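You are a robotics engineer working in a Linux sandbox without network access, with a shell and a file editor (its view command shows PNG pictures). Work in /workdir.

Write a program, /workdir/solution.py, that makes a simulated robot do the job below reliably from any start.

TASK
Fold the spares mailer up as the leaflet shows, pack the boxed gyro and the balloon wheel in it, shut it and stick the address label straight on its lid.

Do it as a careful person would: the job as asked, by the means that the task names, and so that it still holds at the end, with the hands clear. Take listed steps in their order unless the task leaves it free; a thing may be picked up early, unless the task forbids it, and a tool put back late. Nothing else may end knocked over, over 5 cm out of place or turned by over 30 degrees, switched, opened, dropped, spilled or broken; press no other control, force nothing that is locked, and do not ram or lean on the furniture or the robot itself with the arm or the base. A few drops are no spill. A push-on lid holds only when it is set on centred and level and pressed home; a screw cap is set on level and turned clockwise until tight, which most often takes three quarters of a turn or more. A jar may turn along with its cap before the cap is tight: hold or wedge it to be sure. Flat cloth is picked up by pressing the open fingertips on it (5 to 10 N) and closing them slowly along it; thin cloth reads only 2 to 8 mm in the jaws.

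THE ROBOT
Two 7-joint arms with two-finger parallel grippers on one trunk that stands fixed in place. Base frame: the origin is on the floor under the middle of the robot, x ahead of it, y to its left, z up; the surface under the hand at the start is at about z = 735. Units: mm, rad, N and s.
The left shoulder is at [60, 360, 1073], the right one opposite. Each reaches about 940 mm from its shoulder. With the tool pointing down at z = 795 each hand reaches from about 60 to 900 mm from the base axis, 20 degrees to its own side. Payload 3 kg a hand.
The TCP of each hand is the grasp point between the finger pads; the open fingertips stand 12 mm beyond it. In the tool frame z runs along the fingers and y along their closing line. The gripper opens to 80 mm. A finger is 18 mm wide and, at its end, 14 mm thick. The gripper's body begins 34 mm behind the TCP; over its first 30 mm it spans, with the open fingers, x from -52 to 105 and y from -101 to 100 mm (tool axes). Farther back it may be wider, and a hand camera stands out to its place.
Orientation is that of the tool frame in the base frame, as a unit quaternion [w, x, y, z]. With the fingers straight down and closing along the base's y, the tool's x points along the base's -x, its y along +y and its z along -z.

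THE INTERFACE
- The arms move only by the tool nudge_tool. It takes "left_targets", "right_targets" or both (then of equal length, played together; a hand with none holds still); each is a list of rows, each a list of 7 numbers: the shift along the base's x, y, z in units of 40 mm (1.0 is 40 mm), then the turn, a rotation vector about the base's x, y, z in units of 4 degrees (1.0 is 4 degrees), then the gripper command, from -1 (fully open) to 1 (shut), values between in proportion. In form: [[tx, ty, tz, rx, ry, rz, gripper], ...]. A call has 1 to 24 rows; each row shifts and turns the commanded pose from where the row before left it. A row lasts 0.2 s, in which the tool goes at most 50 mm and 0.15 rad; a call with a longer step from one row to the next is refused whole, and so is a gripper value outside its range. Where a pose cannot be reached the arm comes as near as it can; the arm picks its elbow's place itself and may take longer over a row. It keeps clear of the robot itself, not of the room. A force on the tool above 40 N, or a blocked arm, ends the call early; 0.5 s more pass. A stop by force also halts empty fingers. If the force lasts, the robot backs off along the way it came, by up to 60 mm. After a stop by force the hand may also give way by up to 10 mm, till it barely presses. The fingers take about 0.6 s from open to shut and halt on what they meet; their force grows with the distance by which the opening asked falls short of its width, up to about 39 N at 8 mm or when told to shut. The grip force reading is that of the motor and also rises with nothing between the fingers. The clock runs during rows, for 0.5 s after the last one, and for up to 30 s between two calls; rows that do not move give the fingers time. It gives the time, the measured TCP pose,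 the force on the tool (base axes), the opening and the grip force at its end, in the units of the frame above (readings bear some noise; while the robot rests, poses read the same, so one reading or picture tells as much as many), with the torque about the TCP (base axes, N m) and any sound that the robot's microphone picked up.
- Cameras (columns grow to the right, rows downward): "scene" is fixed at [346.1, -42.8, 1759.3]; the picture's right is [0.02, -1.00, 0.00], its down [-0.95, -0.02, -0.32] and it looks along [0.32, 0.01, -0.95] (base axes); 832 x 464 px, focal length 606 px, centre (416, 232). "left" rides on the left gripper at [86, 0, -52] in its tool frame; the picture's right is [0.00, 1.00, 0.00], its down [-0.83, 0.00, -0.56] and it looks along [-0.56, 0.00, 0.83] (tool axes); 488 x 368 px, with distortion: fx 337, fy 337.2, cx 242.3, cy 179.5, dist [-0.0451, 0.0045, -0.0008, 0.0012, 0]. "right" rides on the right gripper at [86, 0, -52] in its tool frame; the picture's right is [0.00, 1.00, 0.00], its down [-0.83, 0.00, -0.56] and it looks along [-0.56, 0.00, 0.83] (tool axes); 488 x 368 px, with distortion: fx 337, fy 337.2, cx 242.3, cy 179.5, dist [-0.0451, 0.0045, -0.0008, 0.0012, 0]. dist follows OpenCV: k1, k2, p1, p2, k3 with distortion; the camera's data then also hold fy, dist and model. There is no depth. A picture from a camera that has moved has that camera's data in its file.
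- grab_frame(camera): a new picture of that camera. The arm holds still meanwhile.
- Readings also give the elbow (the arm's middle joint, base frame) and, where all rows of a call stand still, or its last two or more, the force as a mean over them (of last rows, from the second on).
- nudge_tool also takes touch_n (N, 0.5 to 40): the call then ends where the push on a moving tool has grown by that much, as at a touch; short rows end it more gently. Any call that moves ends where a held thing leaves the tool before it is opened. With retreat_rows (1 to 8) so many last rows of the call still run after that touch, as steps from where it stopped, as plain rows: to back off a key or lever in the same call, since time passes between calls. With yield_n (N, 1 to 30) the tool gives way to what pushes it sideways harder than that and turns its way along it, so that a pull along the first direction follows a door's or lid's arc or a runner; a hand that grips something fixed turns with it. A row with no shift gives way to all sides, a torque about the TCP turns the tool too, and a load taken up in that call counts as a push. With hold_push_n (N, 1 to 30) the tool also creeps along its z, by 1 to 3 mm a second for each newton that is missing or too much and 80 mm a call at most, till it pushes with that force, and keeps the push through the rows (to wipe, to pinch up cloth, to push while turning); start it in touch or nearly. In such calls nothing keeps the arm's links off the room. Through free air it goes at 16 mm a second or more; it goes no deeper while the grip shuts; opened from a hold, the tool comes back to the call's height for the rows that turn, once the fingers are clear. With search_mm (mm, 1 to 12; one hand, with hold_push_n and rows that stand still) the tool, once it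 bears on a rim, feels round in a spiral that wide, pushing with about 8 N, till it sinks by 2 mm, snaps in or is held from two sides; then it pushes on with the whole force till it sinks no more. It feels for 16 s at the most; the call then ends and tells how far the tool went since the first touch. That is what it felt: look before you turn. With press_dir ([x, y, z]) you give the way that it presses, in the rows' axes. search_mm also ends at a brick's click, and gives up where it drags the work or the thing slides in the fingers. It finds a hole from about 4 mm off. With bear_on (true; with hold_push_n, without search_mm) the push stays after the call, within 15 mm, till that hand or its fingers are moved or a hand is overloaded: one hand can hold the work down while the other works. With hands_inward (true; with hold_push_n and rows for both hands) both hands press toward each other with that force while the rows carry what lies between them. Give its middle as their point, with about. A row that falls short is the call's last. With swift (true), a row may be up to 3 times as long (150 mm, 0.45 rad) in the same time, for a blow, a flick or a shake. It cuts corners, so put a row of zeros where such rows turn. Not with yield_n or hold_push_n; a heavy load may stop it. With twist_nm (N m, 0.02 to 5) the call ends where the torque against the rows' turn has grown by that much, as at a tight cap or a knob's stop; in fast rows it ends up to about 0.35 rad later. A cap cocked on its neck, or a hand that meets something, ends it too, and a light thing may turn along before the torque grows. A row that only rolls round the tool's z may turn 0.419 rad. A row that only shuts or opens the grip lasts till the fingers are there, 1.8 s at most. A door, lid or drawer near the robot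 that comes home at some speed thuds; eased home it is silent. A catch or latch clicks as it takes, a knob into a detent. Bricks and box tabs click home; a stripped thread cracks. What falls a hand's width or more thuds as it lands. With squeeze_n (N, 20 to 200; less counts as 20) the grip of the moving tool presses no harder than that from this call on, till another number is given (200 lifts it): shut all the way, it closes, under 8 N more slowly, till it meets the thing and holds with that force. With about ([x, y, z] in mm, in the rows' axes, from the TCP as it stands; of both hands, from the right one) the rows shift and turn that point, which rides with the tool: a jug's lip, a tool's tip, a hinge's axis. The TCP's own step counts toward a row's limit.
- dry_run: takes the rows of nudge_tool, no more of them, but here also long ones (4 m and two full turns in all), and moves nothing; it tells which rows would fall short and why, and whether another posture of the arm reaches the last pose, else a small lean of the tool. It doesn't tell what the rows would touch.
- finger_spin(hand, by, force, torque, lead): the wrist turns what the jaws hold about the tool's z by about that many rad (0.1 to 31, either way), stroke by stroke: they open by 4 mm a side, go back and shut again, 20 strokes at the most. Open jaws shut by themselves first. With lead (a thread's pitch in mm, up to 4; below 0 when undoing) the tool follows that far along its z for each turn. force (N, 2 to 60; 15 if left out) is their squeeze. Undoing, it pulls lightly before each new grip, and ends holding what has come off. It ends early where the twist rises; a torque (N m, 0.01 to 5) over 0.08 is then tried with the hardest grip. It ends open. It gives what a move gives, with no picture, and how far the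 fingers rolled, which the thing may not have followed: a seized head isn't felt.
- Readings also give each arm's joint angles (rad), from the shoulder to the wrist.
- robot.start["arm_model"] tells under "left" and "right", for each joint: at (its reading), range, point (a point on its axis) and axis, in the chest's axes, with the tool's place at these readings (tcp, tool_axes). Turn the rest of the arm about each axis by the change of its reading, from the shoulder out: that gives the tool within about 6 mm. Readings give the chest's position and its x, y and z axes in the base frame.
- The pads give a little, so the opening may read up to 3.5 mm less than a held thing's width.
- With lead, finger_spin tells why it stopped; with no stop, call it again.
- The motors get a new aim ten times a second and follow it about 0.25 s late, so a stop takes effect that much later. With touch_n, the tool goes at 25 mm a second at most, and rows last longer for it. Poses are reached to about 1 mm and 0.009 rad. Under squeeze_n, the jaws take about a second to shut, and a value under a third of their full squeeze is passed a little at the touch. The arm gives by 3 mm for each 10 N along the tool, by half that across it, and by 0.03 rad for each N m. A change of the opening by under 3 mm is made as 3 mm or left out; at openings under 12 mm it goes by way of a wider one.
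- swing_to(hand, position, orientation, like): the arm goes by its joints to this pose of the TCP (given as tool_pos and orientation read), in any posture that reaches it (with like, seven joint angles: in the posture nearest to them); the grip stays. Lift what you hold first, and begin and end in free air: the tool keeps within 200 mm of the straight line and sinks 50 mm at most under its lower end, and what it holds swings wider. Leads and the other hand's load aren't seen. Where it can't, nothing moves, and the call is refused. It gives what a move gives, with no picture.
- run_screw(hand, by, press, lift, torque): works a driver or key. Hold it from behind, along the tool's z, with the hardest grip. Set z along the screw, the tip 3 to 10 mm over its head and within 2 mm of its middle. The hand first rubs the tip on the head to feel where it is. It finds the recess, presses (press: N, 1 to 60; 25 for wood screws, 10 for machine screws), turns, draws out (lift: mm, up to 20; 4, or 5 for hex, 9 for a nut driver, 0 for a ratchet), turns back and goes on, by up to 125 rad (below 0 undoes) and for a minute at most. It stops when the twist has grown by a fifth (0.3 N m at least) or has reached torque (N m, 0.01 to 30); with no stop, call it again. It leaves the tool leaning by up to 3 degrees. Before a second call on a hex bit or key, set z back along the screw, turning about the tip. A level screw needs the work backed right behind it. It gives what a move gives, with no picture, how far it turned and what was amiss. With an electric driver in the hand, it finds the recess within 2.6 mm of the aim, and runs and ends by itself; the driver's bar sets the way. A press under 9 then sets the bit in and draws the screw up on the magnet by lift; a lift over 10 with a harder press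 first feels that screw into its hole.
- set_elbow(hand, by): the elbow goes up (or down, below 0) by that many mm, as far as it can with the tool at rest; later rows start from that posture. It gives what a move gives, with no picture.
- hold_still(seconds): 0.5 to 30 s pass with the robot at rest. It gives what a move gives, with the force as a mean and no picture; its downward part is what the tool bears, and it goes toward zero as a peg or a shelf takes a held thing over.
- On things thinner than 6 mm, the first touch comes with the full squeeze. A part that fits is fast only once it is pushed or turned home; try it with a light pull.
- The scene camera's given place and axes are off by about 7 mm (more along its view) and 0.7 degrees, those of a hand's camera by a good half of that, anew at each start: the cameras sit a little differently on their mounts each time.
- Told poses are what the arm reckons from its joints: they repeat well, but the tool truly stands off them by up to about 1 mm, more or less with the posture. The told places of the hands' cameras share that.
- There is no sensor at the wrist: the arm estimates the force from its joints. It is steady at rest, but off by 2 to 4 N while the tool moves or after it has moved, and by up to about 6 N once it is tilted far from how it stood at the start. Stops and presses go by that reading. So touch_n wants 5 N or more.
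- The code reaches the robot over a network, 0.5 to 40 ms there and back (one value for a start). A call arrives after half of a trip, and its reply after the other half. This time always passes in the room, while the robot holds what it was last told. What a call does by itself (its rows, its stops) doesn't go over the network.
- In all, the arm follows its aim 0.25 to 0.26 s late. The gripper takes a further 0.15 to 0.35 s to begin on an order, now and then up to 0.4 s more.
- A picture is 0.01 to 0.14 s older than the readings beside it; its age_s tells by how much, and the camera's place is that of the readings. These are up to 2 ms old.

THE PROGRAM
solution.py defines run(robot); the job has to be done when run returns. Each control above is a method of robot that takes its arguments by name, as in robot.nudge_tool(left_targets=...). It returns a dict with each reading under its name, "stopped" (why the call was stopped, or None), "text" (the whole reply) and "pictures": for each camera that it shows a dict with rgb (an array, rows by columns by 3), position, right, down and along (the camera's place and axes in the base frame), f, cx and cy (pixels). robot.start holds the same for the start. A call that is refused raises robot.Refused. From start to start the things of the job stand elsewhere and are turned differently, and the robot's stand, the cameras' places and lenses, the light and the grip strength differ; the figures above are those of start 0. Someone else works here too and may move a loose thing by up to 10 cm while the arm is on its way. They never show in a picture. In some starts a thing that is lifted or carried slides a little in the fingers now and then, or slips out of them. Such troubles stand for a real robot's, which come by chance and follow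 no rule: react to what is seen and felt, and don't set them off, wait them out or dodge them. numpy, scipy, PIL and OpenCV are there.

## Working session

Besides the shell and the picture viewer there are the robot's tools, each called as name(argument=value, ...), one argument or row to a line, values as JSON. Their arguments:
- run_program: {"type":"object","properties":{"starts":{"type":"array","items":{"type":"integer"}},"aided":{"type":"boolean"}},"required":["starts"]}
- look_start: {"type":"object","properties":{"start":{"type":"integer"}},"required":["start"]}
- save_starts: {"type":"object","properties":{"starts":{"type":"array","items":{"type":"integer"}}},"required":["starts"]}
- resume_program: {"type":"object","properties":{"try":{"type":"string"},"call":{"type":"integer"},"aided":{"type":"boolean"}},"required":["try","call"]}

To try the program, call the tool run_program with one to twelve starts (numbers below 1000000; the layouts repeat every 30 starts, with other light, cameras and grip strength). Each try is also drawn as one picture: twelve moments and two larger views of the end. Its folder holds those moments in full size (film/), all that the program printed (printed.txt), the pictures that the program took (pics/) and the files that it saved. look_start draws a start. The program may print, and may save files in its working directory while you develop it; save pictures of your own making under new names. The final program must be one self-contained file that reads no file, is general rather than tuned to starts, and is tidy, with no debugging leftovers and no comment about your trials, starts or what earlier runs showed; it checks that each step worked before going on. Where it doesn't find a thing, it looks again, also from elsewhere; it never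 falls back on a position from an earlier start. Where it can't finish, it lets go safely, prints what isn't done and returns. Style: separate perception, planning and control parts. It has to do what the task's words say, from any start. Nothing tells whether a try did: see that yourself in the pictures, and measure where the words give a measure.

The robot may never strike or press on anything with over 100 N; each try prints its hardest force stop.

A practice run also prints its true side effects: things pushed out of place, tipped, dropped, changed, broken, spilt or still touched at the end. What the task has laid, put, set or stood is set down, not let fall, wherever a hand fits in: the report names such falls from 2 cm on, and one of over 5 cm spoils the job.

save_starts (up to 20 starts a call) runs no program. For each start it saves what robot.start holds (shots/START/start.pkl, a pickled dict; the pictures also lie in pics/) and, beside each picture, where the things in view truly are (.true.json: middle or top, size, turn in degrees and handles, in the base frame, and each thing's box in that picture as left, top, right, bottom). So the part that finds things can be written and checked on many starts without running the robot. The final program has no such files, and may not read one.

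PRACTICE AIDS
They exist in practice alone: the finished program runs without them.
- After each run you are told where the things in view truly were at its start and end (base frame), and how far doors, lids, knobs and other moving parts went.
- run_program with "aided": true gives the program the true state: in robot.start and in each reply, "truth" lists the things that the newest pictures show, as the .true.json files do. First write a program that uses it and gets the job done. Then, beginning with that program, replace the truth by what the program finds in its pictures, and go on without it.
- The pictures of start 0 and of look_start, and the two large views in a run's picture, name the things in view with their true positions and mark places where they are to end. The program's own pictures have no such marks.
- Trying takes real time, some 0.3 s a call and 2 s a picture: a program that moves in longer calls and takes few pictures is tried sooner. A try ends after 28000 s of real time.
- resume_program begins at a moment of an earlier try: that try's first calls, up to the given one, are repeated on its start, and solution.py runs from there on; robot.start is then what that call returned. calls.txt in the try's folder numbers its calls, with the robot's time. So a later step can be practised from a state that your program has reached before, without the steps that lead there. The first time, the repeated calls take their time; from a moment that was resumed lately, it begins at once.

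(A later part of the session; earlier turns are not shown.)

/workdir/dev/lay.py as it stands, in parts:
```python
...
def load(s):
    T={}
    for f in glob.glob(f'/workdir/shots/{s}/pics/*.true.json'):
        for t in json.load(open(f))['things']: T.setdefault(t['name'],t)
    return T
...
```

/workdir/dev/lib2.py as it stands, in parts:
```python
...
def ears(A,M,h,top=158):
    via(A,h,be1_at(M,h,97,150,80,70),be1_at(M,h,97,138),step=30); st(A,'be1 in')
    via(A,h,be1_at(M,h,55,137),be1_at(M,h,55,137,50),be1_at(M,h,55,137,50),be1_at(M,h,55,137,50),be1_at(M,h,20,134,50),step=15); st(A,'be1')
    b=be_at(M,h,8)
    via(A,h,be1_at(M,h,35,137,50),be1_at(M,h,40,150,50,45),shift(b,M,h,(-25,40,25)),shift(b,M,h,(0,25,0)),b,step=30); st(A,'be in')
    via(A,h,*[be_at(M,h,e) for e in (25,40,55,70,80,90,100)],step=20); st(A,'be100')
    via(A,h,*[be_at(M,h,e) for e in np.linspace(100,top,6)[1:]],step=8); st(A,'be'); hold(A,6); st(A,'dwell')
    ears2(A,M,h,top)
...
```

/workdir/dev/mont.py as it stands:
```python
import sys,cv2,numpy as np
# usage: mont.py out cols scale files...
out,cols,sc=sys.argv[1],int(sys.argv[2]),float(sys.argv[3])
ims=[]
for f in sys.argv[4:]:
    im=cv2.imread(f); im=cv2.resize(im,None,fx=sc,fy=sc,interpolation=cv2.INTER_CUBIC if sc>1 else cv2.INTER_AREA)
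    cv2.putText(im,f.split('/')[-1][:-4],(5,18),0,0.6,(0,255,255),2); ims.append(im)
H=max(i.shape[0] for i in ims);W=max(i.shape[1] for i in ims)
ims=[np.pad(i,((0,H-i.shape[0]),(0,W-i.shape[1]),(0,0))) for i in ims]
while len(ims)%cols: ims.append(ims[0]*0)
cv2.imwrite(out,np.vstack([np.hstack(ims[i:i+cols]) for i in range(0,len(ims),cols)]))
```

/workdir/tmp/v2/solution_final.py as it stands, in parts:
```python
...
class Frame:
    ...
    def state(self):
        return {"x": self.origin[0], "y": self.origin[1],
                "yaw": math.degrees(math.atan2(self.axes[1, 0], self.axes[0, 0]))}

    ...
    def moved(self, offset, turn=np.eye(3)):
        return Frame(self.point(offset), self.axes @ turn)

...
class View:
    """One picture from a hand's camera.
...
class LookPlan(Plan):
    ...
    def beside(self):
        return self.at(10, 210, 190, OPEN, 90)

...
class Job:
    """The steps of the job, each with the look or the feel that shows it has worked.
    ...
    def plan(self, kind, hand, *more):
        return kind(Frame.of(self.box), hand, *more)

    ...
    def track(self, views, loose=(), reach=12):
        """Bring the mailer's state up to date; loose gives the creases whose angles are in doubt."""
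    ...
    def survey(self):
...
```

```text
truly, at the end (base frame, mm): address label middle [541.0, -34.0, 806.0], turned -88.0 degrees; spares mailer left wall top middle [535.0, 82.0, 807.0], turned to 89.9 degrees (shut 90.0, open 0.0); spares mailer right wall top middle [541.0, -108.0, 807.0], turned to 88.9 degrees (shut 90.0, open 0.0); spares mailer left lid wing middle [536.0, 69.0, 783.0], turned to 103.3 degrees (shut 90.0, open 0.0); spares mailer left outer wall middle [535.0, 86.0, 778.0], turned to 89.5 degrees (shut 90.0, open 0.0); spares mailer right lid wing middle [542.0, -95.0, 783.0], turned to 101.9 degrees (shut 90.0, open 0.0); spares mailer left inner wall middle [535.0, 79.0, 778.0], turned to 89.4 degrees (shut 90.0, open 0.0); spares mailer right outer wall middle [542.0, -111.0, 778.0], turned to 89.5 degrees (shut 90.0, open 0.0); spares mailer right inner wall middle [541.0, -104.0, 778.0], turned to 90.4 degrees (shut 90.0, open 0.0); spares mailer lid middle [539.0, -13.0, 804.0], turned to 91.5 degrees (shut 90.0, open 0.0); spares mailer back wall middle [594.0, -11.0, 778.0], turned to 90.9 degrees (shut 90.0, open 0.0); spares mailer tuck flap middle [485.0, -15.0, 776.0], turned to 88.0 degrees (shut 90.0, open 0.0); spares mailer front wall middle [482.0, -15.0, 777.0], turned to 89.3 degrees (shut 90.0, open 0.0); black project board middle [651.0, -23.0, 741.0], turned -91.0 degrees; label feeder middle [692.0, -368.0, 784.0], turned -91.0 degrees
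truly, parts that move: spares mailer left inner wall turns from 90 (shut) to 0 (open) degrees: -0 at the start, -0 to 110.7 on the way, 89.4 at the end; spares mailer left wall top turns from 90 (shut) to 0 (open) degrees: -0 at the start, -0.1 to 98.7 on the way, 89.9 at the end; spares mailer left front ear turns from 90 (shut) to 0 (open) degrees: -0 at the start, -0 to 160.5 on the way, 89.6 at the end; spares mailer left outer wall turns from 90 (shut) to 0 (open) degrees: 0 at the start, 0 to 90.5 on the way, 89.5 at the end; spares mailer right back ear turns from 90 (shut) to 0 (open) degrees: 0 at the start, -33.4 to 161.3 on the way, 89.5 at the end; spares mailer right wall top turns from 90 (shut) to 0 (open) degrees: -0 at the start, -0.1 to 91.2 on the way, 88.9 at the end; spares mailer right outer wall turns from 90 (shut) to 0 (open) degrees: 0 at the start, 0 to 90.6 on the way, 89.5 at the end; spares mailer right inner wall turns from 90 (shut) to 0 (open) degrees: -0 at the start, -0 to 135.3 on the way, 90.4 at the end
The mailer is packed, shut and labelled.

start 123: the program ran to its end; ended at 655 s after 401 calls; force stops 0; side effects: none; picture: runs/090_start123/film.png
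truly, at the start (base frame, mm): spares mailer middle [567.0, -144.0, 748.0], turned -91.0 degrees; boxed gyro middle [694.0, 160.0, 755.0], turned -83.0 degrees; spares mailer inside top [571.0, -144.0, 750.0], turned -91.0 degrees; balloon wheel middle [554.0, 188.0, 755.0], turned -4.0 degrees; address label middle [648.0, -490.0, 822.0], turned -91.0 degrees; spares mailer right front ear middle [481.0, -263.0, 748.0], turned to -0.0 degrees (shut 90.0, open 0.0); spares mailer front wall middle [481.0, -143.0, 748.0], turned to 0.0 degrees (shut 90.0, open 0.0); spares mailer right outer wall middle [565.0, -271.0, 748.0], turned to 0.0 degrees (shut 90.0, open 0.0); spares mailer right wall top middle [565.0, -304.0, 748.0], turned to -0.0 degrees (shut 90.0, open 0.0); spares mailer right inner wall middle [564.0, -335.0, 748.0], turned to -0.0 degrees (shut 90.0, open 0.0); spares mailer right back ear middle [649.0, -265.0, 748.0], turned to 0.0 degrees (shut 90.0, open 0.0); spares mailer back wall middle [652.0, -145.0, 748.0], turned to -0.0 degrees (shut 90.0, open 0.0); spares mailer left front ear middle [484.0, -23.0, 748.0], turned to -0.0 degrees (shut 90.0, open 0.0); black project board middle [650.0, -145.0, 741.0], turned -91.0 degrees; spares mailer left inner wall middle [569.0, 48.0, 748.0], turned to -0.0 degrees (shut 90.0, open 0.0); spares mailer left outer wall middle [568.0, -16.0, 748.0], turned to 0.0 degrees (shut 90.0, open 0.0)
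truly, at the end (base frame, mm): address label middle [541.0, -156.0, 806.0], turned -88.0 degrees; spares mailer left wall top middle [537.0, -39.0, 807.0], turned to 90.2 degrees (shut 90.0, open 0.0); spares mailer right wall top middle [542.0, -230.0, 807.0], turned to 89.8 degrees (shut 90.0, open 0.0); spares mailer left lid wing middle [538.0, -52.0, 783.0], turned to 103.2 degrees (shut 90.0, open 0.0); spares mailer right lid wing middle [542.0, -217.0, 783.0], turned to 101.6 degrees (shut 90.0, open 0.0); spares mailer left outer wall middle [537.0, -36.0, 778.0], turned to 89.5 degrees (shut 90.0, open 0.0); spares mailer right outer wall middle [542.0, -233.0, 778.0], turned to 89.5 degrees (shut 90.0, open 0.0); spares mailer left inner wall middle [537.0, -43.0, 778.0], turned to 89.1 degrees (shut 90.0, open 0.0); spares mailer right inner wall middle [542.0, -226.0, 778.0], turned to 89.5 degrees (shut 90.0, open 0.0); spares mailer lid middle [540.0, -135.0, 804.0], turned to 91.5 degrees (shut 90.0, open 0.0); spares mailer back wall middle [596.0, -133.0, 778.0], turned to 90.9 degrees (shut 90.0, open 0.0); spares mailer tuck flap middle [486.0, -136.0, 776.0], turned to 88.0 degrees (shut 90.0, open 0.0); spares mailer front wall middle [483.0, -136.0, 777.0], turned to 89.4 degrees (shut 90.0, open 0.0); black project board middle [650.0, -145.0, 741.0], turned -91.0 degrees; label feeder middle [688.0, -490.0, 784.0], turned -91.0 degrees
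truly, parts that move: spares mailer right front ear turns from 90 (shut) to 0 (open) degrees: -0 at the start, -0 to 160.6 on the way, 89.5 at the end; spares mailer front wall turns from 90 (shut) to 0 (open) degrees: 0 at the start, 0 to 91.5 on the way, 89.4 at the end; spares mailer right outer wall turns from 90 (shut) to 0 (open) degrees: 0 at the start, 0 to 90.6 on the way, 89.5 at the end; spares mailer right wall top turns from 90 (shut) to 0 (open) degrees: -0 at the start, -0.1 to 90.9 on the way, 89.8 at the end; spares mailer right inner wall turns from 90 (shut) to 0 (open) degrees: -0 at the start, -0 to 131.8 on the way, 89.5 at the end; spares mailer right back ear turns from 90 (shut) to 0 (open) degrees: 0 at the start, -31.9 to 160.2 on the way, 89.5 at the end; spares mailer back wall turns from 90 (shut) to 0 (open) degrees: -0 at the start, -0 to 154.9 on the way, 90.9 at the end; spares mailer left front ear turns from 90 (shut) to 0 (open) degrees: -0 at the start, -0 to 161.3 on the way, 89.6 at the end
The mailer is packed, shut and labelled.
```

```bash
cd /workdir && ls runs/090_start113 runs/090_start113/pics | head -80; tail -60 runs/090_start113/calls.txt | cut -c1-200
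```

```text
runs/090_start113:
calls.txt
film
film.png
pics
printed.txt
solution.py

runs/090_start113/pics:
000_left.json
000_left.png
000_right.json
000_right.png
000_scene.json
000_scene.png
003_left.json
003_left.png
004_right.json
004_right.png
008_left.json
008_left.png
009_right.json
009_right.png
012_left.json
012_left.png
013_right.json
013_right.png
017_left.json
017_left.png
018_right.json
018_right.png
023_left.json
023_left.png
024_right.json
024_right.png
033_left.json
033_left.png
034_right.json
034_right.png
058_left.json
058_left.png
059_right.json
059_right.png
081_left.json
081_left.png
082_right.json
082_right.png
112_right.json
112_right.png
115_right.json
115_right.png
143_right.json
143_right.png
157_right.json
157_right.png
171_right.json
171_right.png
86 146.7 s nudge_tool
87 147.7 s nudge_tool
88 148.4 s nudge_tool
89 149.5 s nudge_tool
90 150.5 s hold_still
91 150.5 s grab_frame
92 152.6 s nudge_tool
93 153.6 s hold_still
94 153.6 s grab_frame
95 155.3 s set_elbow
96 158.0 s nudge_tool
97 160.4 s nudge_tool
98 163.7 s nudge_tool
99 164.8 s set_elbow
100 166.9 s nudge_tool
101 168.9 s nudge_tool
102 171.4 s nudge_tool
103 177.9 s hold_still
104 180.1 s nudge_tool
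105 181.0 s nudge_tool
106 182.1 s nudge_tool
107 183.7 s nudge_tool
108 186.8 s nudge_tool
109 193.3 s hold_still
110 195.4 s nudge_tool
111 196.9 s nudge_tool
112 200.2 s nudge_tool
113 201.4 s nudge_tool
114 202.2 s nudge_tool
115 204.0 s nudge_tool
116 205.0 s hold_still
117 205.0 s grab_frame
118 207.3 s nudge_tool
119 209.0 s nudge_tool
120 212.1 s nudge_tool
121 218.7 s hold_still
122 220.8 s nudge_tool
123 222.9 s nudge_tool
124 226.0 s nudge_tool
125 227.2 s nudge_tool
126 228.7 s nudge_tool
127 230.4 s nudge_tool
128 231.4 s hold_still
129 231.4 s grab_frame
130 233.6 s nudge_tool
131 235.1 s nudge_tool
132 238.2 s nudge_tool
133 244.7 s hold_still
134 246.9 s nudge_tool
135 248.9 s nudge_tool
136 252.3 s nudge_tool
137 254.2 s nudge_tool
138 254.9 s nudge_tool
139 256.6 s nudge_tool
140 257.7 s hold_still
141 257.7 s grab_frame
142 259.6 s nudge_tool
143 262.3 s nudge_tool
144 263.0 s nudge_tool
145 264.4 s nudge_tool
```

View /workdir/runs/090_start113/film.png

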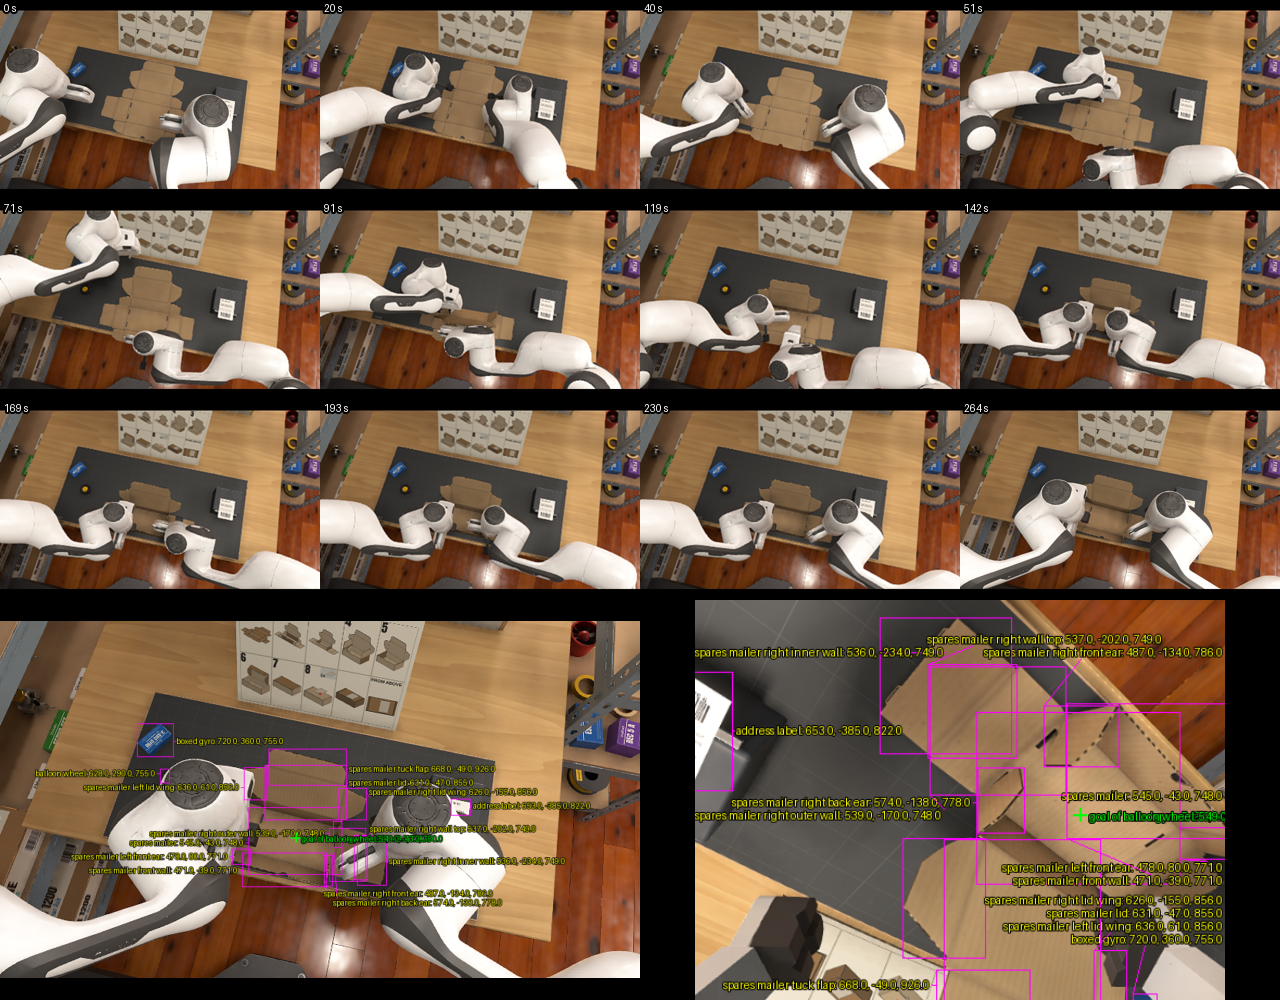

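```bash
cd /workdir && python3 dev/mont.py tmp/m.png 3 1.0 runs/090_start113/pics/{115,143,157,171}_right.png runs/090_start112/pics/14*_right.png; cat src/b_percep.py
```

```text
# ---------------------------------------------------------------- perception

class View:
    """One picture from a hand's camera.

    The camera's mount corrects its told place: a shift and a turn in its own axes, then a shift
    and a tilt of its arm in the base's x and y.
    """

    def __init__(self, name, shot, mounts):
        self.name, self.mounts = name, mounts
        self.eye = np.array(shot["position"], float)
        told = np.column_stack([shot["right"], shot["down"], shot["along"]])
        self.axes = Rotation.from_matrix(told).as_matrix()
        self.focal = np.array([shot["f"], shot.get("fy", shot["f"])], float)
        self.centre = np.array([shot["cx"], shot["cy"]], float)
        self.dist = np.zeros(5) if shot.get("dist") is None else np.array(shot["dist"], float)
        rgb = np.asarray(shot["rgb"], np.float32)
        self.height, self.width = rgb.shape[:2]
        self.grey = rgb @ np.float32([0.3, 0.59, 0.11])
        red, green, blue = np.log(cv2.GaussianBlur(rgb, (0, 0), 0.7) + 6).transpose(2, 0, 1)
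        warm, bright = red - blue - self.colour_cast(red - blue) - 0.25, 0.6 * (green - math.log(120))
        self.tints = {"card": warm, "dark": -warm, "blue": -warm - 0.7, "yellow": warm + bright,
                      "white": 0.8 * (blue - math.log(110))}

    @staticmethod
    def colour_cast(warmth):
        """How warm this camera shows grey things: the board is the coolest large surface in any picture."""
        cast = np.percentile(warmth[warmth > -0.4], 15)
        for _ in range(3):
            cast = np.median(warmth[np.abs(warmth - cast) < 0.2])
        return cast

    def frame(self):
        mount = self.mounts[self.name]
        turn = rot_x(mount[3]) @ rot_y(mount[4]) @ rot_z(mount[5])
        arm = Frame(self.eye + [mount[6], mount[7], 0], rot_x(mount[8]) @ rot_y(mount[9]) @ self.axes)
        return arm.moved(mount[:3], turn)

    def pixels(self, local):
        """Pixels of points given in the camera's own frame."""
        depth = np.maximum(local[..., 2], 1e-3)
        x, y = local[..., 0] / depth, local[..., 1] / depth
        k1, k2, p1, p2, k3 = self.dist
        r2 = np.minimum(x * x + y * y, 2.5)
        gain = 1 + r2 * (k1 + r2 * (k2 + r2 * k3))
        bent = np.stack([x * gain + 2 * p1 * x * y + p2 * (r2 + 2 * x * x),
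                         y * gain + p1 * (r2 + 2 * y * y) + 2 * p2 * x * y], -1)
        return np.clip(self.centre + self.focal * bent, -1e4, 1e4)

    def project(self, points):
        return self.pixels(self.frame().local(points))

    def shows(self, pixels, margin=5):
        """Which pixels lie in the picture, above the hand's own fingers."""
        x, y = pixels[..., 0], pixels[..., 1]
        return (x > margin) & (x < self.width - margin) & (y > margin) & (y < 0.72 * self.height)

    @staticmethod
    def sample(image, pixels):
        grid = np.asarray(pixels, np.float32)
        return cv2.remap(image, grid[..., 0], grid[..., 1], cv2.INTER_LINEAR,
                         borderMode=cv2.BORDER_REPLICATE)


class Outline:
    """The points of a shape's edges that stand against the background in one view."""

    def __init__(self, shape, state, view):
        self.view = view
        frames, camera = shape.frames(state), view.frame()
        self.names = np.concatenate([[name] * len(slab.points) for name, slab in shape.slabs.items()])
        self.local = np.vstack([slab.points for slab in shape.slabs.values()])
        points = camera.local(self.points(frames))
        tangents = np.vstack([slab.tangents @ frames[name].axes.T
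                              for name, slab in shape.slabs.items()]) @ camera.axes
        rays = points / np.linalg.norm(points, axis=1)[:, None]
        across = np.cross(rays, tangents)
        size = np.linalg.norm(across, axis=1)
        across /= np.maximum(size, 1e-9)[:, None] * view.focal[0]

        def covered(offset):
            probes = (rays + offset * across) @ camera.axes.T
            return np.any([slab.crossed(frames[name].local(camera.origin), probes @ frames[name].axes)
                           for name, slab in shape.slabs.items()], 0)

        one, other = covered(0.05), covered(-0.05)
        across[one] *= -1
        pixels = view.pixels(points)
        keep = (one != other) & ~covered(2.5) & ~covered(5) & covered(-2.5)
        keep &= (size > 0.3) & (points[:, 2] > 40) & view.shows(pixels)
        along = (view.pixels(points + 0.1 * tangents) - pixels)[keep]
        normals = along[:, ::-1] * [1, -1] / np.linalg.norm(along, axis=1)[:, None]
        outward = (view.pixels(rays + across) - pixels)[keep]
        self.normals = normals * np.sign((normals * outward).sum(1))[:, None]
        self.names, self.local, self.pixels = self.names[keep], self.local[keep], pixels[keep]
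        self.scale = view.focal[0] / points[keep, 2]

    def points(self, frames):
        points = np.zeros_like(self.local)
        for name, frame in frames.items():
            own = self.names == name
            points[own] = frame.point(self.local[own])
        return points

    def measure(self, colour, reach):
        """How many pixels outward the true edge lies from each point; nan where none is seen."""
        if not len(self.pixels):
            return np.zeros(0)
        limit = np.clip(reach * self.scale, 2.5, 45)[:, None]
        steps = np.arange(-math.ceil(limit.max()) - 5, math.ceil(limit.max()) + 5.1, 0.5)
        line = self.pixels[:, None] + self.normals[:, None] * steps[:, None]
        beside = self.normals[:, None, ::-1] * [1, -1]
        tint, grey = (np.mean([self.view.sample(image, line + k * beside) for k in (-1, 0, 1)], 0)
                      for image in (self.view.tints[colour], self.view.grey))
        drop = np.mean([np.roll(tint, k, 1) - np.roll(tint, -k, 1) for k in (2, 4, 6)], 0)
        peak = (drop >= np.roll(drop, 1, 1)) & (drop >= np.roll(drop, -1, 1))
        valid = peak & (drop > 0.22) & (np.abs(steps) <= limit) & self.view.shows(line)
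        best = np.argmax(valid * np.minimum(drop, 0.45) * np.exp(-(steps / limit) ** 2), 1)
        near = np.abs(steps - steps[best][:, None]) <= 2
        slope = np.roll(grey, 1, 1) - np.roll(grey, -1, 1)
        slope *= np.sign((slope * near).sum(1))[:, None]
        sharp = (slope * near).max(1) > 5
        weight = np.where(sharp[:, None], slope, drop) * near
        weight = np.maximum(weight - 0.4 * weight.max(1)[:, None], 0)
        offset = (weight * steps).sum(1) / np.maximum(weight.sum(1), 1e-9)
        return np.where(valid.any(1), offset, np.nan)


class Fit:
    """A shape's state that lays its outline best onto the edges in some views.

    spread names what may change and by about how much; reach is how far off the edges may be;
    cameras names those whose mounts are calibrated along with it.
    """

    EDGE_PIXELS = 1.0
    MOUNT_SPREAD = np.array([5.0, 5.0, 6.0, 0.5, 0.5, 0.5, 0.4, 0.4, 0.15, 0.15])

    def __init__(self, shape, guess, spread, views, reach=12.0, cameras=()):
        self.shape, self.state, self.views = shape, dict(guess), views
        self.free, self.cameras = list(spread), cameras
        sigma = np.concatenate([list(spread.values())] + [self.MOUNT_SPREAD] * len(cameras))
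        first = self._values()
        for span in [max(2.5, reach * 0.7 ** k) for k in range(int(3 * math.log(reach)) + 2)]:
            outlines = [Outline(shape, self.state, view) for view in views]
            offsets = np.concatenate([o.measure(shape.colour, span) for o in outlines])
            scale = np.concatenate([np.maximum(0.7, 0.3 * span * o.scale) for o in outlines])
            seen = np.isfinite(offsets)
            slopes, values = self._slopes(outlines)[seen], self._values()
            step = np.zeros(len(values))
            for _ in range(6):
                weight = 1 / (1 + ((offsets[seen] - slopes @ step) / scale[seen]) ** 2) ** 2
                weighted = slopes.T * weight / (scale[seen] / 0.7 * self.EDGE_PIXELS) ** 2
                information = weighted @ slopes + np.diag(sigma ** -2.0)
                step = np.linalg.solve(information, weighted @ offsets[seen] + (first - values) / sigma ** 2)
            self._assign(values + step)
        self.outlines = [Outline(shape, self.state, view) for view in views]
        self.offsets = np.concatenate([o.measure(shape.colour, 2.5) for o in self.outlines])
        self.names = np.concatenate([o.names for o in self.outlines])
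        self.matched = np.abs(np.nan_to_num(self.offsets, nan=9.0)) < 1.5

    def support(self, *panels):
        """The share of the outline (of these panels) that the pictures bear out."""
        own = np.isin(self.names, panels) if panels else np.ones(len(self.names), bool)
        return self.matched[own].sum() / max(own.sum(), 8)

    def _values(self):
        mounts = [self.views[0].mounts[name] for name in self.cameras]
        return np.concatenate([[self.state.get(key, 0.0) for key in self.free]] + mounts)

    def _assign(self, values):
        self.state.update(zip(self.free, values))
        for name, mount in zip(self.cameras, values[len(self.free):].reshape(-1, len(self.MOUNT_SPREAD))):
            self.views[0].mounts[name] = mount.copy()

    def _slopes(self, outlines):
        values, columns = self._values(), []
        for change in 0.01 * np.eye(len(values)):
            self._assign(values + change)
            frames = self.shape.frames(self.state)
            columns.append(np.concatenate([((o.view.project(o.points(frames)) - o.pixels) * o.normals).sum(1)
                                           for o in outlines]) / 0.01)
        self._assign(values)
        return np.array(columns).T


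def edge_contrast(state, panel, views):
    """How clearly the pictures show the edges of one of the mailer's panels where this state puts them."""
    frames, slab = MAILER.frames(state), MAILER.slabs[panel]
    points, tangents = frames[panel].point(slab.points), slab.tangents @ frames[panel].axes.T
    contrasts = []
    for view in views:
        eye, pixels = view.frame().origin, view.project(points)
        seen = view.shows(pixels, 8)
        for name, other in MAILER.slabs.items():
            start, rays = frames[name].local(eye), (points - eye) @ frames[name].axes
            seen &= ~other.crossed(start, rays, 0.97)
        along = view.project(points + tangents) - pixels
        normals = along[:, ::-1] * [1, -1] / np.maximum(np.linalg.norm(along, axis=1), 1e-6)[:, None]
        line = pixels[:, None] + normals[:, None] * np.arange(-2.0, 2.1)[:, None]
        contrasts += list(np.ptp(np.log(view.sample(view.grey, line) + 10), axis=1)[seen])
    return np.minimum(contrasts, 0.3).sum() / (len(contrasts) + 8)


def flap_angle(state, flap, views):
    return max(range(-32, 121, 4), key=lambda angle: edge_contrast({**state, flap: angle}, flap, views))


def stands_upright(state, wall, views):
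    fit = Fit(MAILER, state, {"x": 2, "y": 2, "yaw": 1, wall: 20}, views, 20)
    return fit.state[wall] > 80 and fit.support(wall) > 0.3


def lid_gap(state, views):
    """The largest share of the shut lid's place in which a view shows the dark inside of the box."""
    grid = np.stack(np.broadcast_arrays(np.arange(-48, 49, 4)[:, None], np.arange(-80, 81, 4), WALL), -1)
    shares = []
    for view in views:
        pixels = view.project(Frame.of(state).point(grid))
        grey = view.sample(cv2.GaussianBlur(view.grey, (0, 0), 2), pixels)[view.shows(pixels)]
        if len(grey) > 100:
            shares.append(np.mean(grey < 0.35 * np.percentile(grey, 80)))
    return max(shares, default=1.0)


def search(shape, views, area, z=0.0):
    """The state in which a flat-lying shape best matches its colour's patches, and how well (0 to 1).

    area gives the least and the greatest x and y to try; z is how far above the board it lies.
    """
    corners = np.vstack([slab.corners for slab in shape.slabs.values()])
    radius = np.linalg.norm(corners, axis=1).max()
    cell = 2.0 if radius < 100 else 4.0
    half = math.ceil(radius / cell) + 8
    xs, ys = (np.arange(low - half * cell, high + half * cell, cell) for low, high in area)
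    top = CARD_Z + z + max(slab.high for slab in shape.slabs.values())
    grid = np.stack(np.broadcast_arrays(xs[:, None], ys[None], top), -1)
    evidence, count = 0, 0
    for view in views:
        pixels = view.project(grid)
        shown = view.shows(pixels)
        evidence = evidence + shown * np.clip(view.sample(view.tints[shape.colour], pixels) / 0.2, -1, 1)
        count = count + shown
    evidence = np.float32(evidence / np.maximum(count, 1))
    best, state = -1.0, None
    for yaw in shape.turns:
        mask = np.zeros((2 * half + 1,) * 2, np.float32)
        for slab in shape.slabs.values():
            cells = (slab.corners @ rot_z(yaw)[:2, :2].T / cell + half)[:, ::-1]
            cv2.fillConvexPoly(mask, np.round(8 * cells).astype(np.int32), 1.0, shift=3)
        template = mask - cv2.GaussianBlur(mask, (0, 0), 4)
        scores = cv2.matchTemplate(evidence, template, cv2.TM_CCORR) / np.abs(template).sum()
        _, score, _, (column, row) = cv2.minMaxLoc(scores)
        if score > best:
            best, state = score, {"x": xs[row + half], "y": ys[column + half], "z": z, "yaw": float(yaw)}
    return state, best


def find(shape, views, area, z=0.0):
    """The state of a thing that lies somewhere in the area, or None if the views don't show it."""
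    state, score = search(shape, views, area, z)
    if score < (0.45 if shape in (GYRO, WHEEL) else 0.25):
        return None
    fit = Fit(shape, state, {"x": 20, "y": 20, "yaw": 5 if len(shape.turns) > 1 else 0.1}, views, 8)
    return fit.state if fit.support() > 0.45 else None


def around(state, radius):
    return [(state[axis] - radius, state[axis] + radius) for axis in "xy"]


def nearby(state):
    """States shifted and turned a little from this one."""
    return [{**state, **Frame.of(state).moved((u, v, 0), rot_z(yaw)).state()}
            for u in (-25, 0, 25) for v in (-25, 0, 25) for yaw in (-8, 0, 8)]


def apart(one, other):
    return math.hypot(one["x"] - other["x"], one["y"] - other["y"])[ WARN:0@0.024] global loadsave.cpp:275 findDecoder imread_('runs/090_start112/pics/14*_right.png'): can't open/read file: check file path/integrity
Traceback (most recent call last):
  File "/workdir/dev/mont.py", line 6, in <module>
    im=cv2.imread(f); im=cv2.resize(im,None,fx=sc,fy=sc,interpolation=cv2.INTER_CUBIC if sc>1 else cv2.INTER_AREA)
                         ~~~~~~~~~~^^^^^^^^^^^^^^^^^^^^^^^^^^^^^^^^^^^^^^^^^^^^^^^^^^^^^^^^^^^^^^^^^^^^^^^^^^^^^^^
cv2.error: OpenCV(4.12.0) /io/opencv/modules/imgproc/src/resize.cpp:4208: error: (-215:Assertion failed) !ssize.empty() in function 'resize'
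```

View /workdir/tmp/m.png

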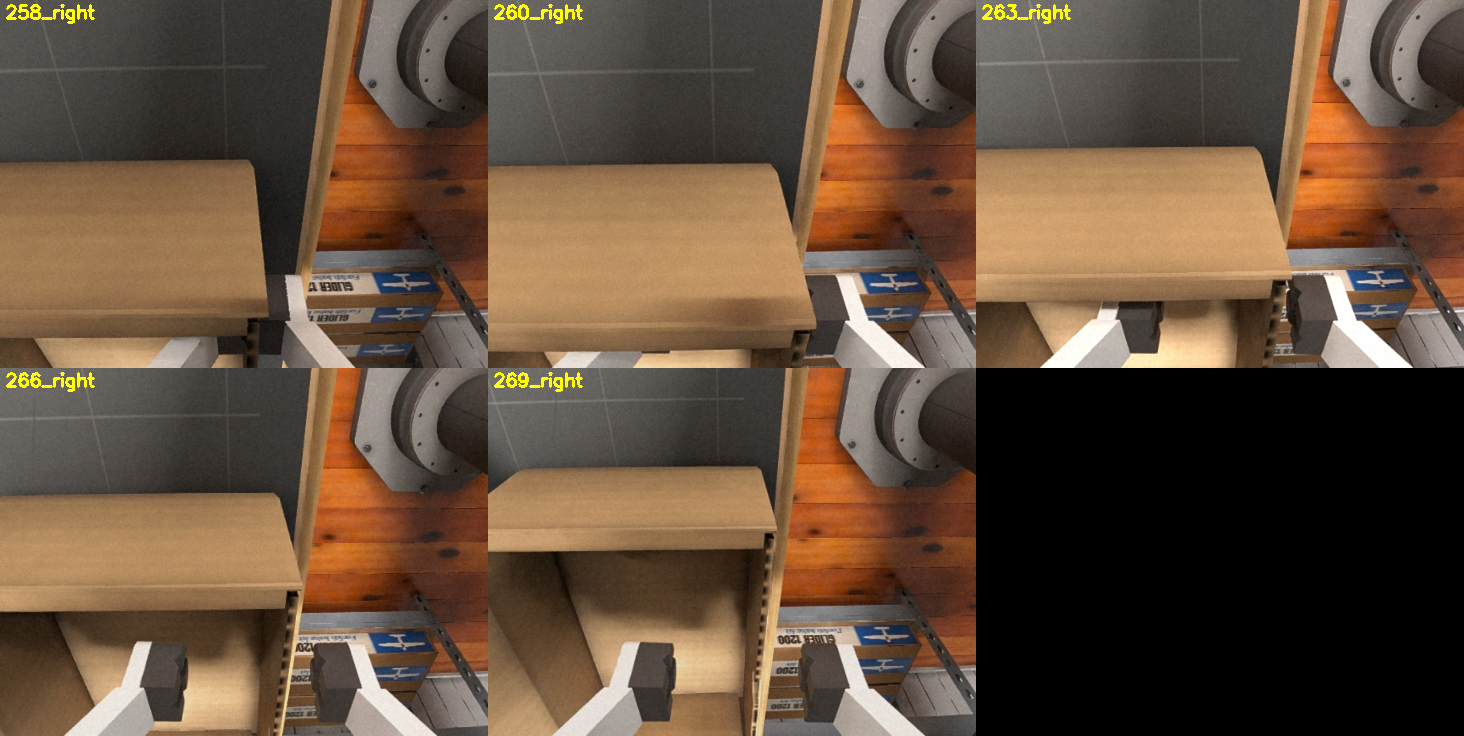

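```bash
cd /workdir && ls runs/090_start112/pics/*right.png | xargs -n1 basename | tr '\n' ' '; python3 dev/mont.py tmp/m.png 3 1.0 runs/090_start113/pics/{112,115,143,157,171}_right.png $(ls runs/090_start114/pics/*_right.png | awk -F/ '$4>"135"' | head -1); ls dev; cat runs/090_start113/pics/143_right.json
```

```text
000_right.png 004_right.png 009_right.png 013_right.png 018_right.png 031_right.png 037_right.png 048_right.png 073_right.png 096_right.png 127_right.png 131_right.png 157_right.png 189_right.png 276_right.png 280_right.png 322_right.png 387_right.png 391_right.png 397_right.png 401_right.png 406_right.png 413_right.png 452_right.png 456_right.png cam.py
chk.py
e80.py
e81.py
e82.py
ed_cl.py
ed_lid3.py
ed_lid4.py
ed_wing.py
exp_let.sh
exp_wing.sh
exp_wing2.sh
hooks.py
ikscan.py
jumps.py
kin.py
lay.py
lg.sh
lib0.py
lib1.py
lib2.py
lib3.py
mock.py
model.py
mont.py
pt.py
run.py
rv.py
sub.py
t1.py
t10.py
t11.py
t12.py
t13.py
t14.py
t15.py
t16.py
t17.py
t18.py
t19.py
t2.py
t20.py
t21.py
t22.py
t23.py
t24.py
t25.py
t26.py
t27.py
t28.py
t29.py
t3.py
t30.py
t31.py
t32.py
t33.py
t34.py
t4.py
t5.py
t6.py
t7.py
t8.py
t9.py
t_lidfit.py
unused.py
widths.py
x1.py
x2.py
x3.py
x4.py
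{"position": [447.2, -286.0, 982.2], "right": [-0.6341, 0.7733, 0.0026], "down": [0.6382, 0.5214, 0.5664], "along": [0.4366, 0.3608, -0.8242], "f": 337.0, "cx": 242.3, "cy": 179.5, "fy": 337.2, "dist": [-0.0451, 0.0045, -0.0008, 0.0012, 0], "model": "radial", "age_s": 0.046}
```

View /workdir/tmp/m.png

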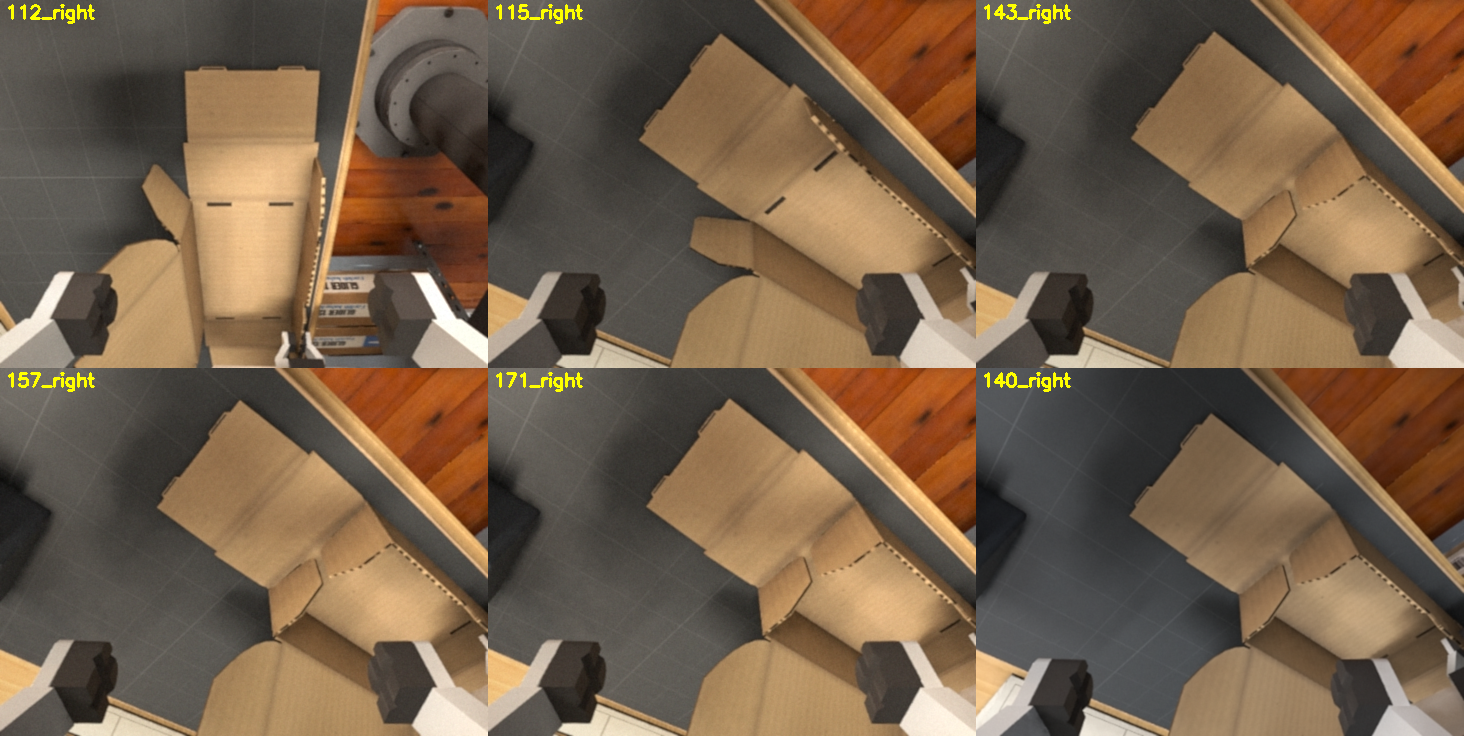

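```bash
cd /workdir && sed -n 1,212p src/a_base.py | sed -n 60,212p; cat dev/t33.py | head -60
```

```text
class Frame:
    """An origin and axes in the base frame."""

    def __init__(self, origin, axes):
        self.origin = np.asarray(origin, float)
        self.axes = axes

    @classmethod
    def on_board(cls, x, y, yaw=0.0, z=0.0):
        return cls((x, y, CARD_Z + z), rot_z(yaw))

    @classmethod
    def of(cls, state):
        return cls.on_board(state["x"], state["y"], state["yaw"], state.get("z", 0.0))

    def state(self):
        return {"x": self.origin[0], "y": self.origin[1],
                "yaw": math.degrees(math.atan2(self.axes[1, 0], self.axes[0, 0]))}

    def point(self, local):
        return self.origin + np.asarray(local, float) @ self.axes.T

    def local(self, point):
        return (np.asarray(point, float) - self.origin) @ self.axes

    def moved(self, offset, turn=np.eye(3)):
        return Frame(self.point(offset), self.axes @ turn)

    def hinged(self, pivot, turn):
        return self.moved(pivot - turn @ pivot, turn)


class Slab:
    """A convex outline with a thickness, and points spread along its edges."""

    def __init__(self, outline, low, high, spacing=5.0, blind=()):
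        corners = np.array(outline, float)
        if cv2.contourArea(corners.astype(np.float32), True) < 0:
            corners = corners[::-1]
        self.corners, self.high = corners, high
        normals, offsets, points, tangents = [(0, 0, 1), (0, 0, -1)], [high, -low], [], []
        for a, b in zip(corners, np.roll(corners, -1, 0)):
            length = np.linalg.norm(b - a)
            along = (b - a) / length
            normals.append((along[1], -along[0], 0))
            offsets.append(along[1] * a[0] - along[0] * a[1])
            count = max(1, round(length / spacing))
            for k in range(count):
                u, v = a + (b - a) * (k + 0.5) / count
                if not any(u0 < abs(u) < u1 and v0 < abs(v) < v1 for u0, u1, v0, v1 in blind):
                    points += [(u, v, low), (u, v, high)]
                    tangents += [(*along, 0)] * 2
            if high - low > 2 * spacing:
                heights = np.arange(low + spacing / 2, high, spacing)
                points += [(*a, z) for z in heights]
                tangents += [(0, 0, 1)] * len(heights)
        self.normals, self.offsets = np.array(normals, float), np.array(offsets, float)
        self.points, self.tangents = np.array(points, float), np.array(tangents, float)

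    def crossed(self, eye, rays, length=np.inf):
        """Which rays from the eye (all in the slab's own frame) meet it within so many times their length."""
        slope = rays @ self.normals.T
        reach = (self.offsets - self.normals @ eye) / np.where(np.abs(slope) < 1e-12, 1e-12, slope)
        enter = np.where(slope < 0, reach, 0).max(1)
        return enter < np.where(slope >= 0, reach, length).min(1, initial=length)


class Solid:
    """A rigid thing on the board: one slab, placed by x, y and yaw."""

    def __init__(self, name, outline, low, high, colour, turns, spacing=4.0):
        self.name, self.colour, self.turns = name, colour, turns
        self.slabs = {"body": Slab(outline, low, high, spacing)}

    def frames(self, state):
        return {"body": Frame.of(state)}


class Mailer:
    """The die-cut blank: panels that turn about their creases by the angles of a state."""

    name, colour, turns = "mailer", "card", range(-45, 46, 3)

    def __init__(self):
        def both(half):
            return half + [(u, -v) for u, v in half[::-1]]

        outlines = {
            "base": both([(-56.5, 98), (56.5, 98)]),
            "front": both([(-56.5, 95), (-114, 95)]),
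            "back": both([(56.5, 95), (114, 95)]),
            "lid": both([(114, 88), (225, 88)]),
            "tuck": both([(224, 83), (260, 83), (272, 77), (278, 62)]),
        }
        self.creases = {"front": ("base", "u", -56.5), "back": ("base", "u", 56.5),
                        "lid": ("back", "u", 114), "tuck": ("lid", "u", 224)}
        ear = [(59.5, 95), (59.5, 145), (63, 148.6), (96.5, 148.6), (110.4, 124.6), (112.4, 95)]
        wing = [(118, 87), (121, 100.5), (131, 113), (146, 125.6), (164.5, 136.5), (200.3, 136.5), (218.7, 87)]
        flaps = {
            "front ear": ("front", 95, [(-u, v) for u, v in ear]),
            "back ear": ("back", 95, ear),
            "outer": ("base", 98, [(-58, 98), (58, 98), (58, 158), (-58, 158)]),
            "top": ("{} outer", 156.5, [(-54, 156.5), (54, 156.5), (54, 163.5), (-54, 163.5)]),
            "inner": ("{} top", 163.5, [(-54, 163.5), (54, 163.5), (50.7, 220.4), (-50.7, 220.4)]),
            "wing": ("lid", 87, wing),
        }
        for hand, side in SIDE.items():
            for name, (parent, v_crease, outline) in flaps.items():
                outlines[f"{hand} {name}"] = [(u, side * v) for u, v in outline]
                self.creases[f"{hand} {name}"] = (parent.format(hand), "v", side * v_crease)
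        notch_and_tabs = [(105, 120, -1, 14), (15, 45, 215, 225)]
        self.slabs = {name: Slab(outline, -CARD / 2, CARD / 2, blind=notch_and_tabs)
                      for name, outline in outlines.items()}

    def frames(self, state):
        frames = {"base": Frame.of(state)}
        for name, (parent, across, at) in self.creases.items():
            angle = math.copysign(1, at) * state.get(name, 0.0)
            if across == "u":
                frames[name] = frames[parent].hinged(np.array([at, 0, 0]), rot_y(-angle))
            else:
                frames[name] = frames[parent].hinged(np.array([0, at, 0]), rot_x(angle))
        return frames


class HeldLabel:
    """The label as it hangs from the fingertips: slid and turned between them, and drooping."""

    name, colour = "address label", "white"
    OVERHANG = 78

    def __init__(self, tips):
        self.tips, self.slabs = tips, LABEL.slabs

    def frames(self, state):
        held = self.tips.moved((state["along"], state["across"], 0), rot_z(state["turn"]))
        return {"body": held.moved((0, 0, 0), rot_y(state["droop"])).moved((self.OVERHANG - 45, 0, 0))}


def rectangle(length, width):
    return [(a * length / 2, b * width / 2) for a, b in ((1, 1), (-1, 1), (-1, -1), (1, -1))]


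def circle(radius):
    return [(radius * cos(a), radius * sin(a)) for a in range(0, 360, 15)]


MAILER = Mailer()
BOARD = Solid("board", rectangle(394, 894), -1.6, -1.5, "dark", range(-8, 9, 2), 12.0)
GYRO = Solid("boxed gyro", rectangle(45, 75), -1.5, 15.5, "blue", range(-90, 90, 10))
WHEEL = Solid("balloon wheel", circle(12.5), 14.9, 15.0, "yellow", [0])
LABEL = Solid("address label", rectangle(90, 66), -0.1, 0.0, "white", range(-30, 31, 5))
import pickle,sys,numpy as np
from scipy.spatial.transform import Rotation
for r,a,b in (('072_start7',69,73),('072_start14',71,75),('067_start12',71,75),('067_start9',71,75),('067_start1',73,77),('063_start0',69,73)):
    D=pickle.load(open(f'/workdir/runs/{r}/dev.pkl','rb')); print(r)
    for c in D['calls']:
        if a<=c['n']<=b: print('  ',c['n'],np.round(c['right_tool_pos'],1),'w',c['right_gripper_width'],'ff',c['right_finger_force'],c['right_wrist_force'],c['right_moment'],len(c['args'].get('right_targets',[])))
```

```bash
cd /workdir && cat > dev/ears.py <<'EOF'
"""Collect ear-check pictures with tracked states from final runs."""
import sys, glob, json, pickle, os
import numpy as np, cv2
from multiprocessing import Pool
sys.path.insert(0, '/workdir/tmp/v2')
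import solution_final as S
def shot(f):
    d = json.load(open(f[:-4] + '.json')); d['rgb'] = cv2.imread(f)[..., ::-1]; return d
def one(run):
    cv2.setNumThreads(1)
    files = [f for f in sorted(glob.glob(run + '/pics/[0-9]*_[lr]*.png')) if not os.path.basename(f).startswith('000')]
    files = [f for f in files if os.path.exists(f[:-4] + '.json')]
    hand = lambda f: 'left' if f.endswith('left.png') else 'right'
    job = S.Job.__new__(S.Job)
    job.mounts = {c: np.zeros(10) for c in S.HANDS}
    queue = list(files)
    def look_from(poses):
        out = []
        for h in poses:
            f = queue.pop(0); assert hand(f) == h, f
            out.append(S.View(h, shot(f), job.mounts))
        return out
    job.look_from = look_from
    try:
        job.survey()
    except Exception as e:
        return run, repr(e), []
    items = []
    job.box.update({"back": 89, "lid": -23, "left back ear": -30, "right back ear": -30, "front": 90})
    for h in ('right', 'left'):
        x, y, _ = job.station.origin
        u, v = (0, 0) if h == 'right' else (np.clip(np.interp(y, (-150, 0), (640, 680)) - x, 0, 150), -80 * 1)
        job.box.update(job.station.moved((u, v, 0)).state())
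        want = job.plan(S.LookPlan, h).beside()
        cam = want.position + want.axes @ (86, 0, -52)
        idx = [i for i, f in enumerate(queue) if hand(f) == h and np.linalg.norm(np.array(json.load(open(f[:-4] + '.json'))['position']) - cam) < 6]
        if not idx: break
        i = idx[0]
        views = [S.View(h, shot(f), job.mounts) for f in queue[i:i + 2]]
        try:
            job.track(views, {"lid": 5, "back": 2})
            items.append(dict(run=run, hand=h, file=queue[i + 1], kind='before', state=dict(job.box), mounts={k: m.copy() for k, m in job.mounts.items()}))
            job.box.update({"back": 90, f"{h} back ear": 93, f"{h} front ear": 93})
            job.track([S.View(h, shot(queue[i + 2]), job.mounts)], reach=6)
            items.append(dict(run=run, hand=h, file=queue[i + 2], kind='after', state=dict(job.box), mounts={k: m.copy() for k, m in job.mounts.items()}))
        except Exception as e:
            return run, repr(e), items
        job.box.update({f"{h} {p}": 90 for p in S.SIDE_PANELS})
        del queue[:i + 3]
    return run, 'ok', items
if __name__ == '__main__':
    runs = [r for p in sys.argv[1:] for r in sorted(glob.glob(f'/workdir/runs/{p}_start*'))]
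    with Pool(6) as p: res = p.map(one, runs)
    for r, s, it in res:
        if s != 'ok' or len(it) != 4: print(r, s, len(it))
    items = [i for _, _, it in res for i in it]
    pickle.dump(items, open('/workdir/tmp/ears.pkl', 'wb')); print(len(items))
EOF
nproc; ls runs | sed 's/_start.*//' | sort | uniq -c | tail -25 | tr '\n' ' '; time OMP_NUM_THREADS=1 python3 dev/ears.py 082 090 083 079 080 081 078 077 076 075 074
```

```text
2
      4 066       8 067       1 068       1 069       1 070       1 071      12 072       4 073       1 074       1 075       1 076       1 077       8 078      12 079       8 080       1 081      12 082       2 083       1 084       1 085       1 086       1 087       1 088       1 089      12 090 /workdir/runs/090_start113 ok 2
/workdir/runs/081_start38 AssertionError('/workdir/runs/081_start38/pics/347_left.png') 0
/workdir/runs/077_start6 AssertionError('/workdir/runs/077_start6/pics/141_right.png') 0
/workdir/runs/076_start6 AssertionError('/workdir/runs/076_start6/pics/141_right.png') 0
/workdir/runs/075_start6 AssertionError('/workdir/runs/075_start6/pics/141_right.png') 0
/workdir/runs/074_start6 AssertionError('/workdir/runs/074_start6/pics/140_right.png') 0
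214
real	1m33.453s
user	3m3.729s
sys	0m1.357s
```

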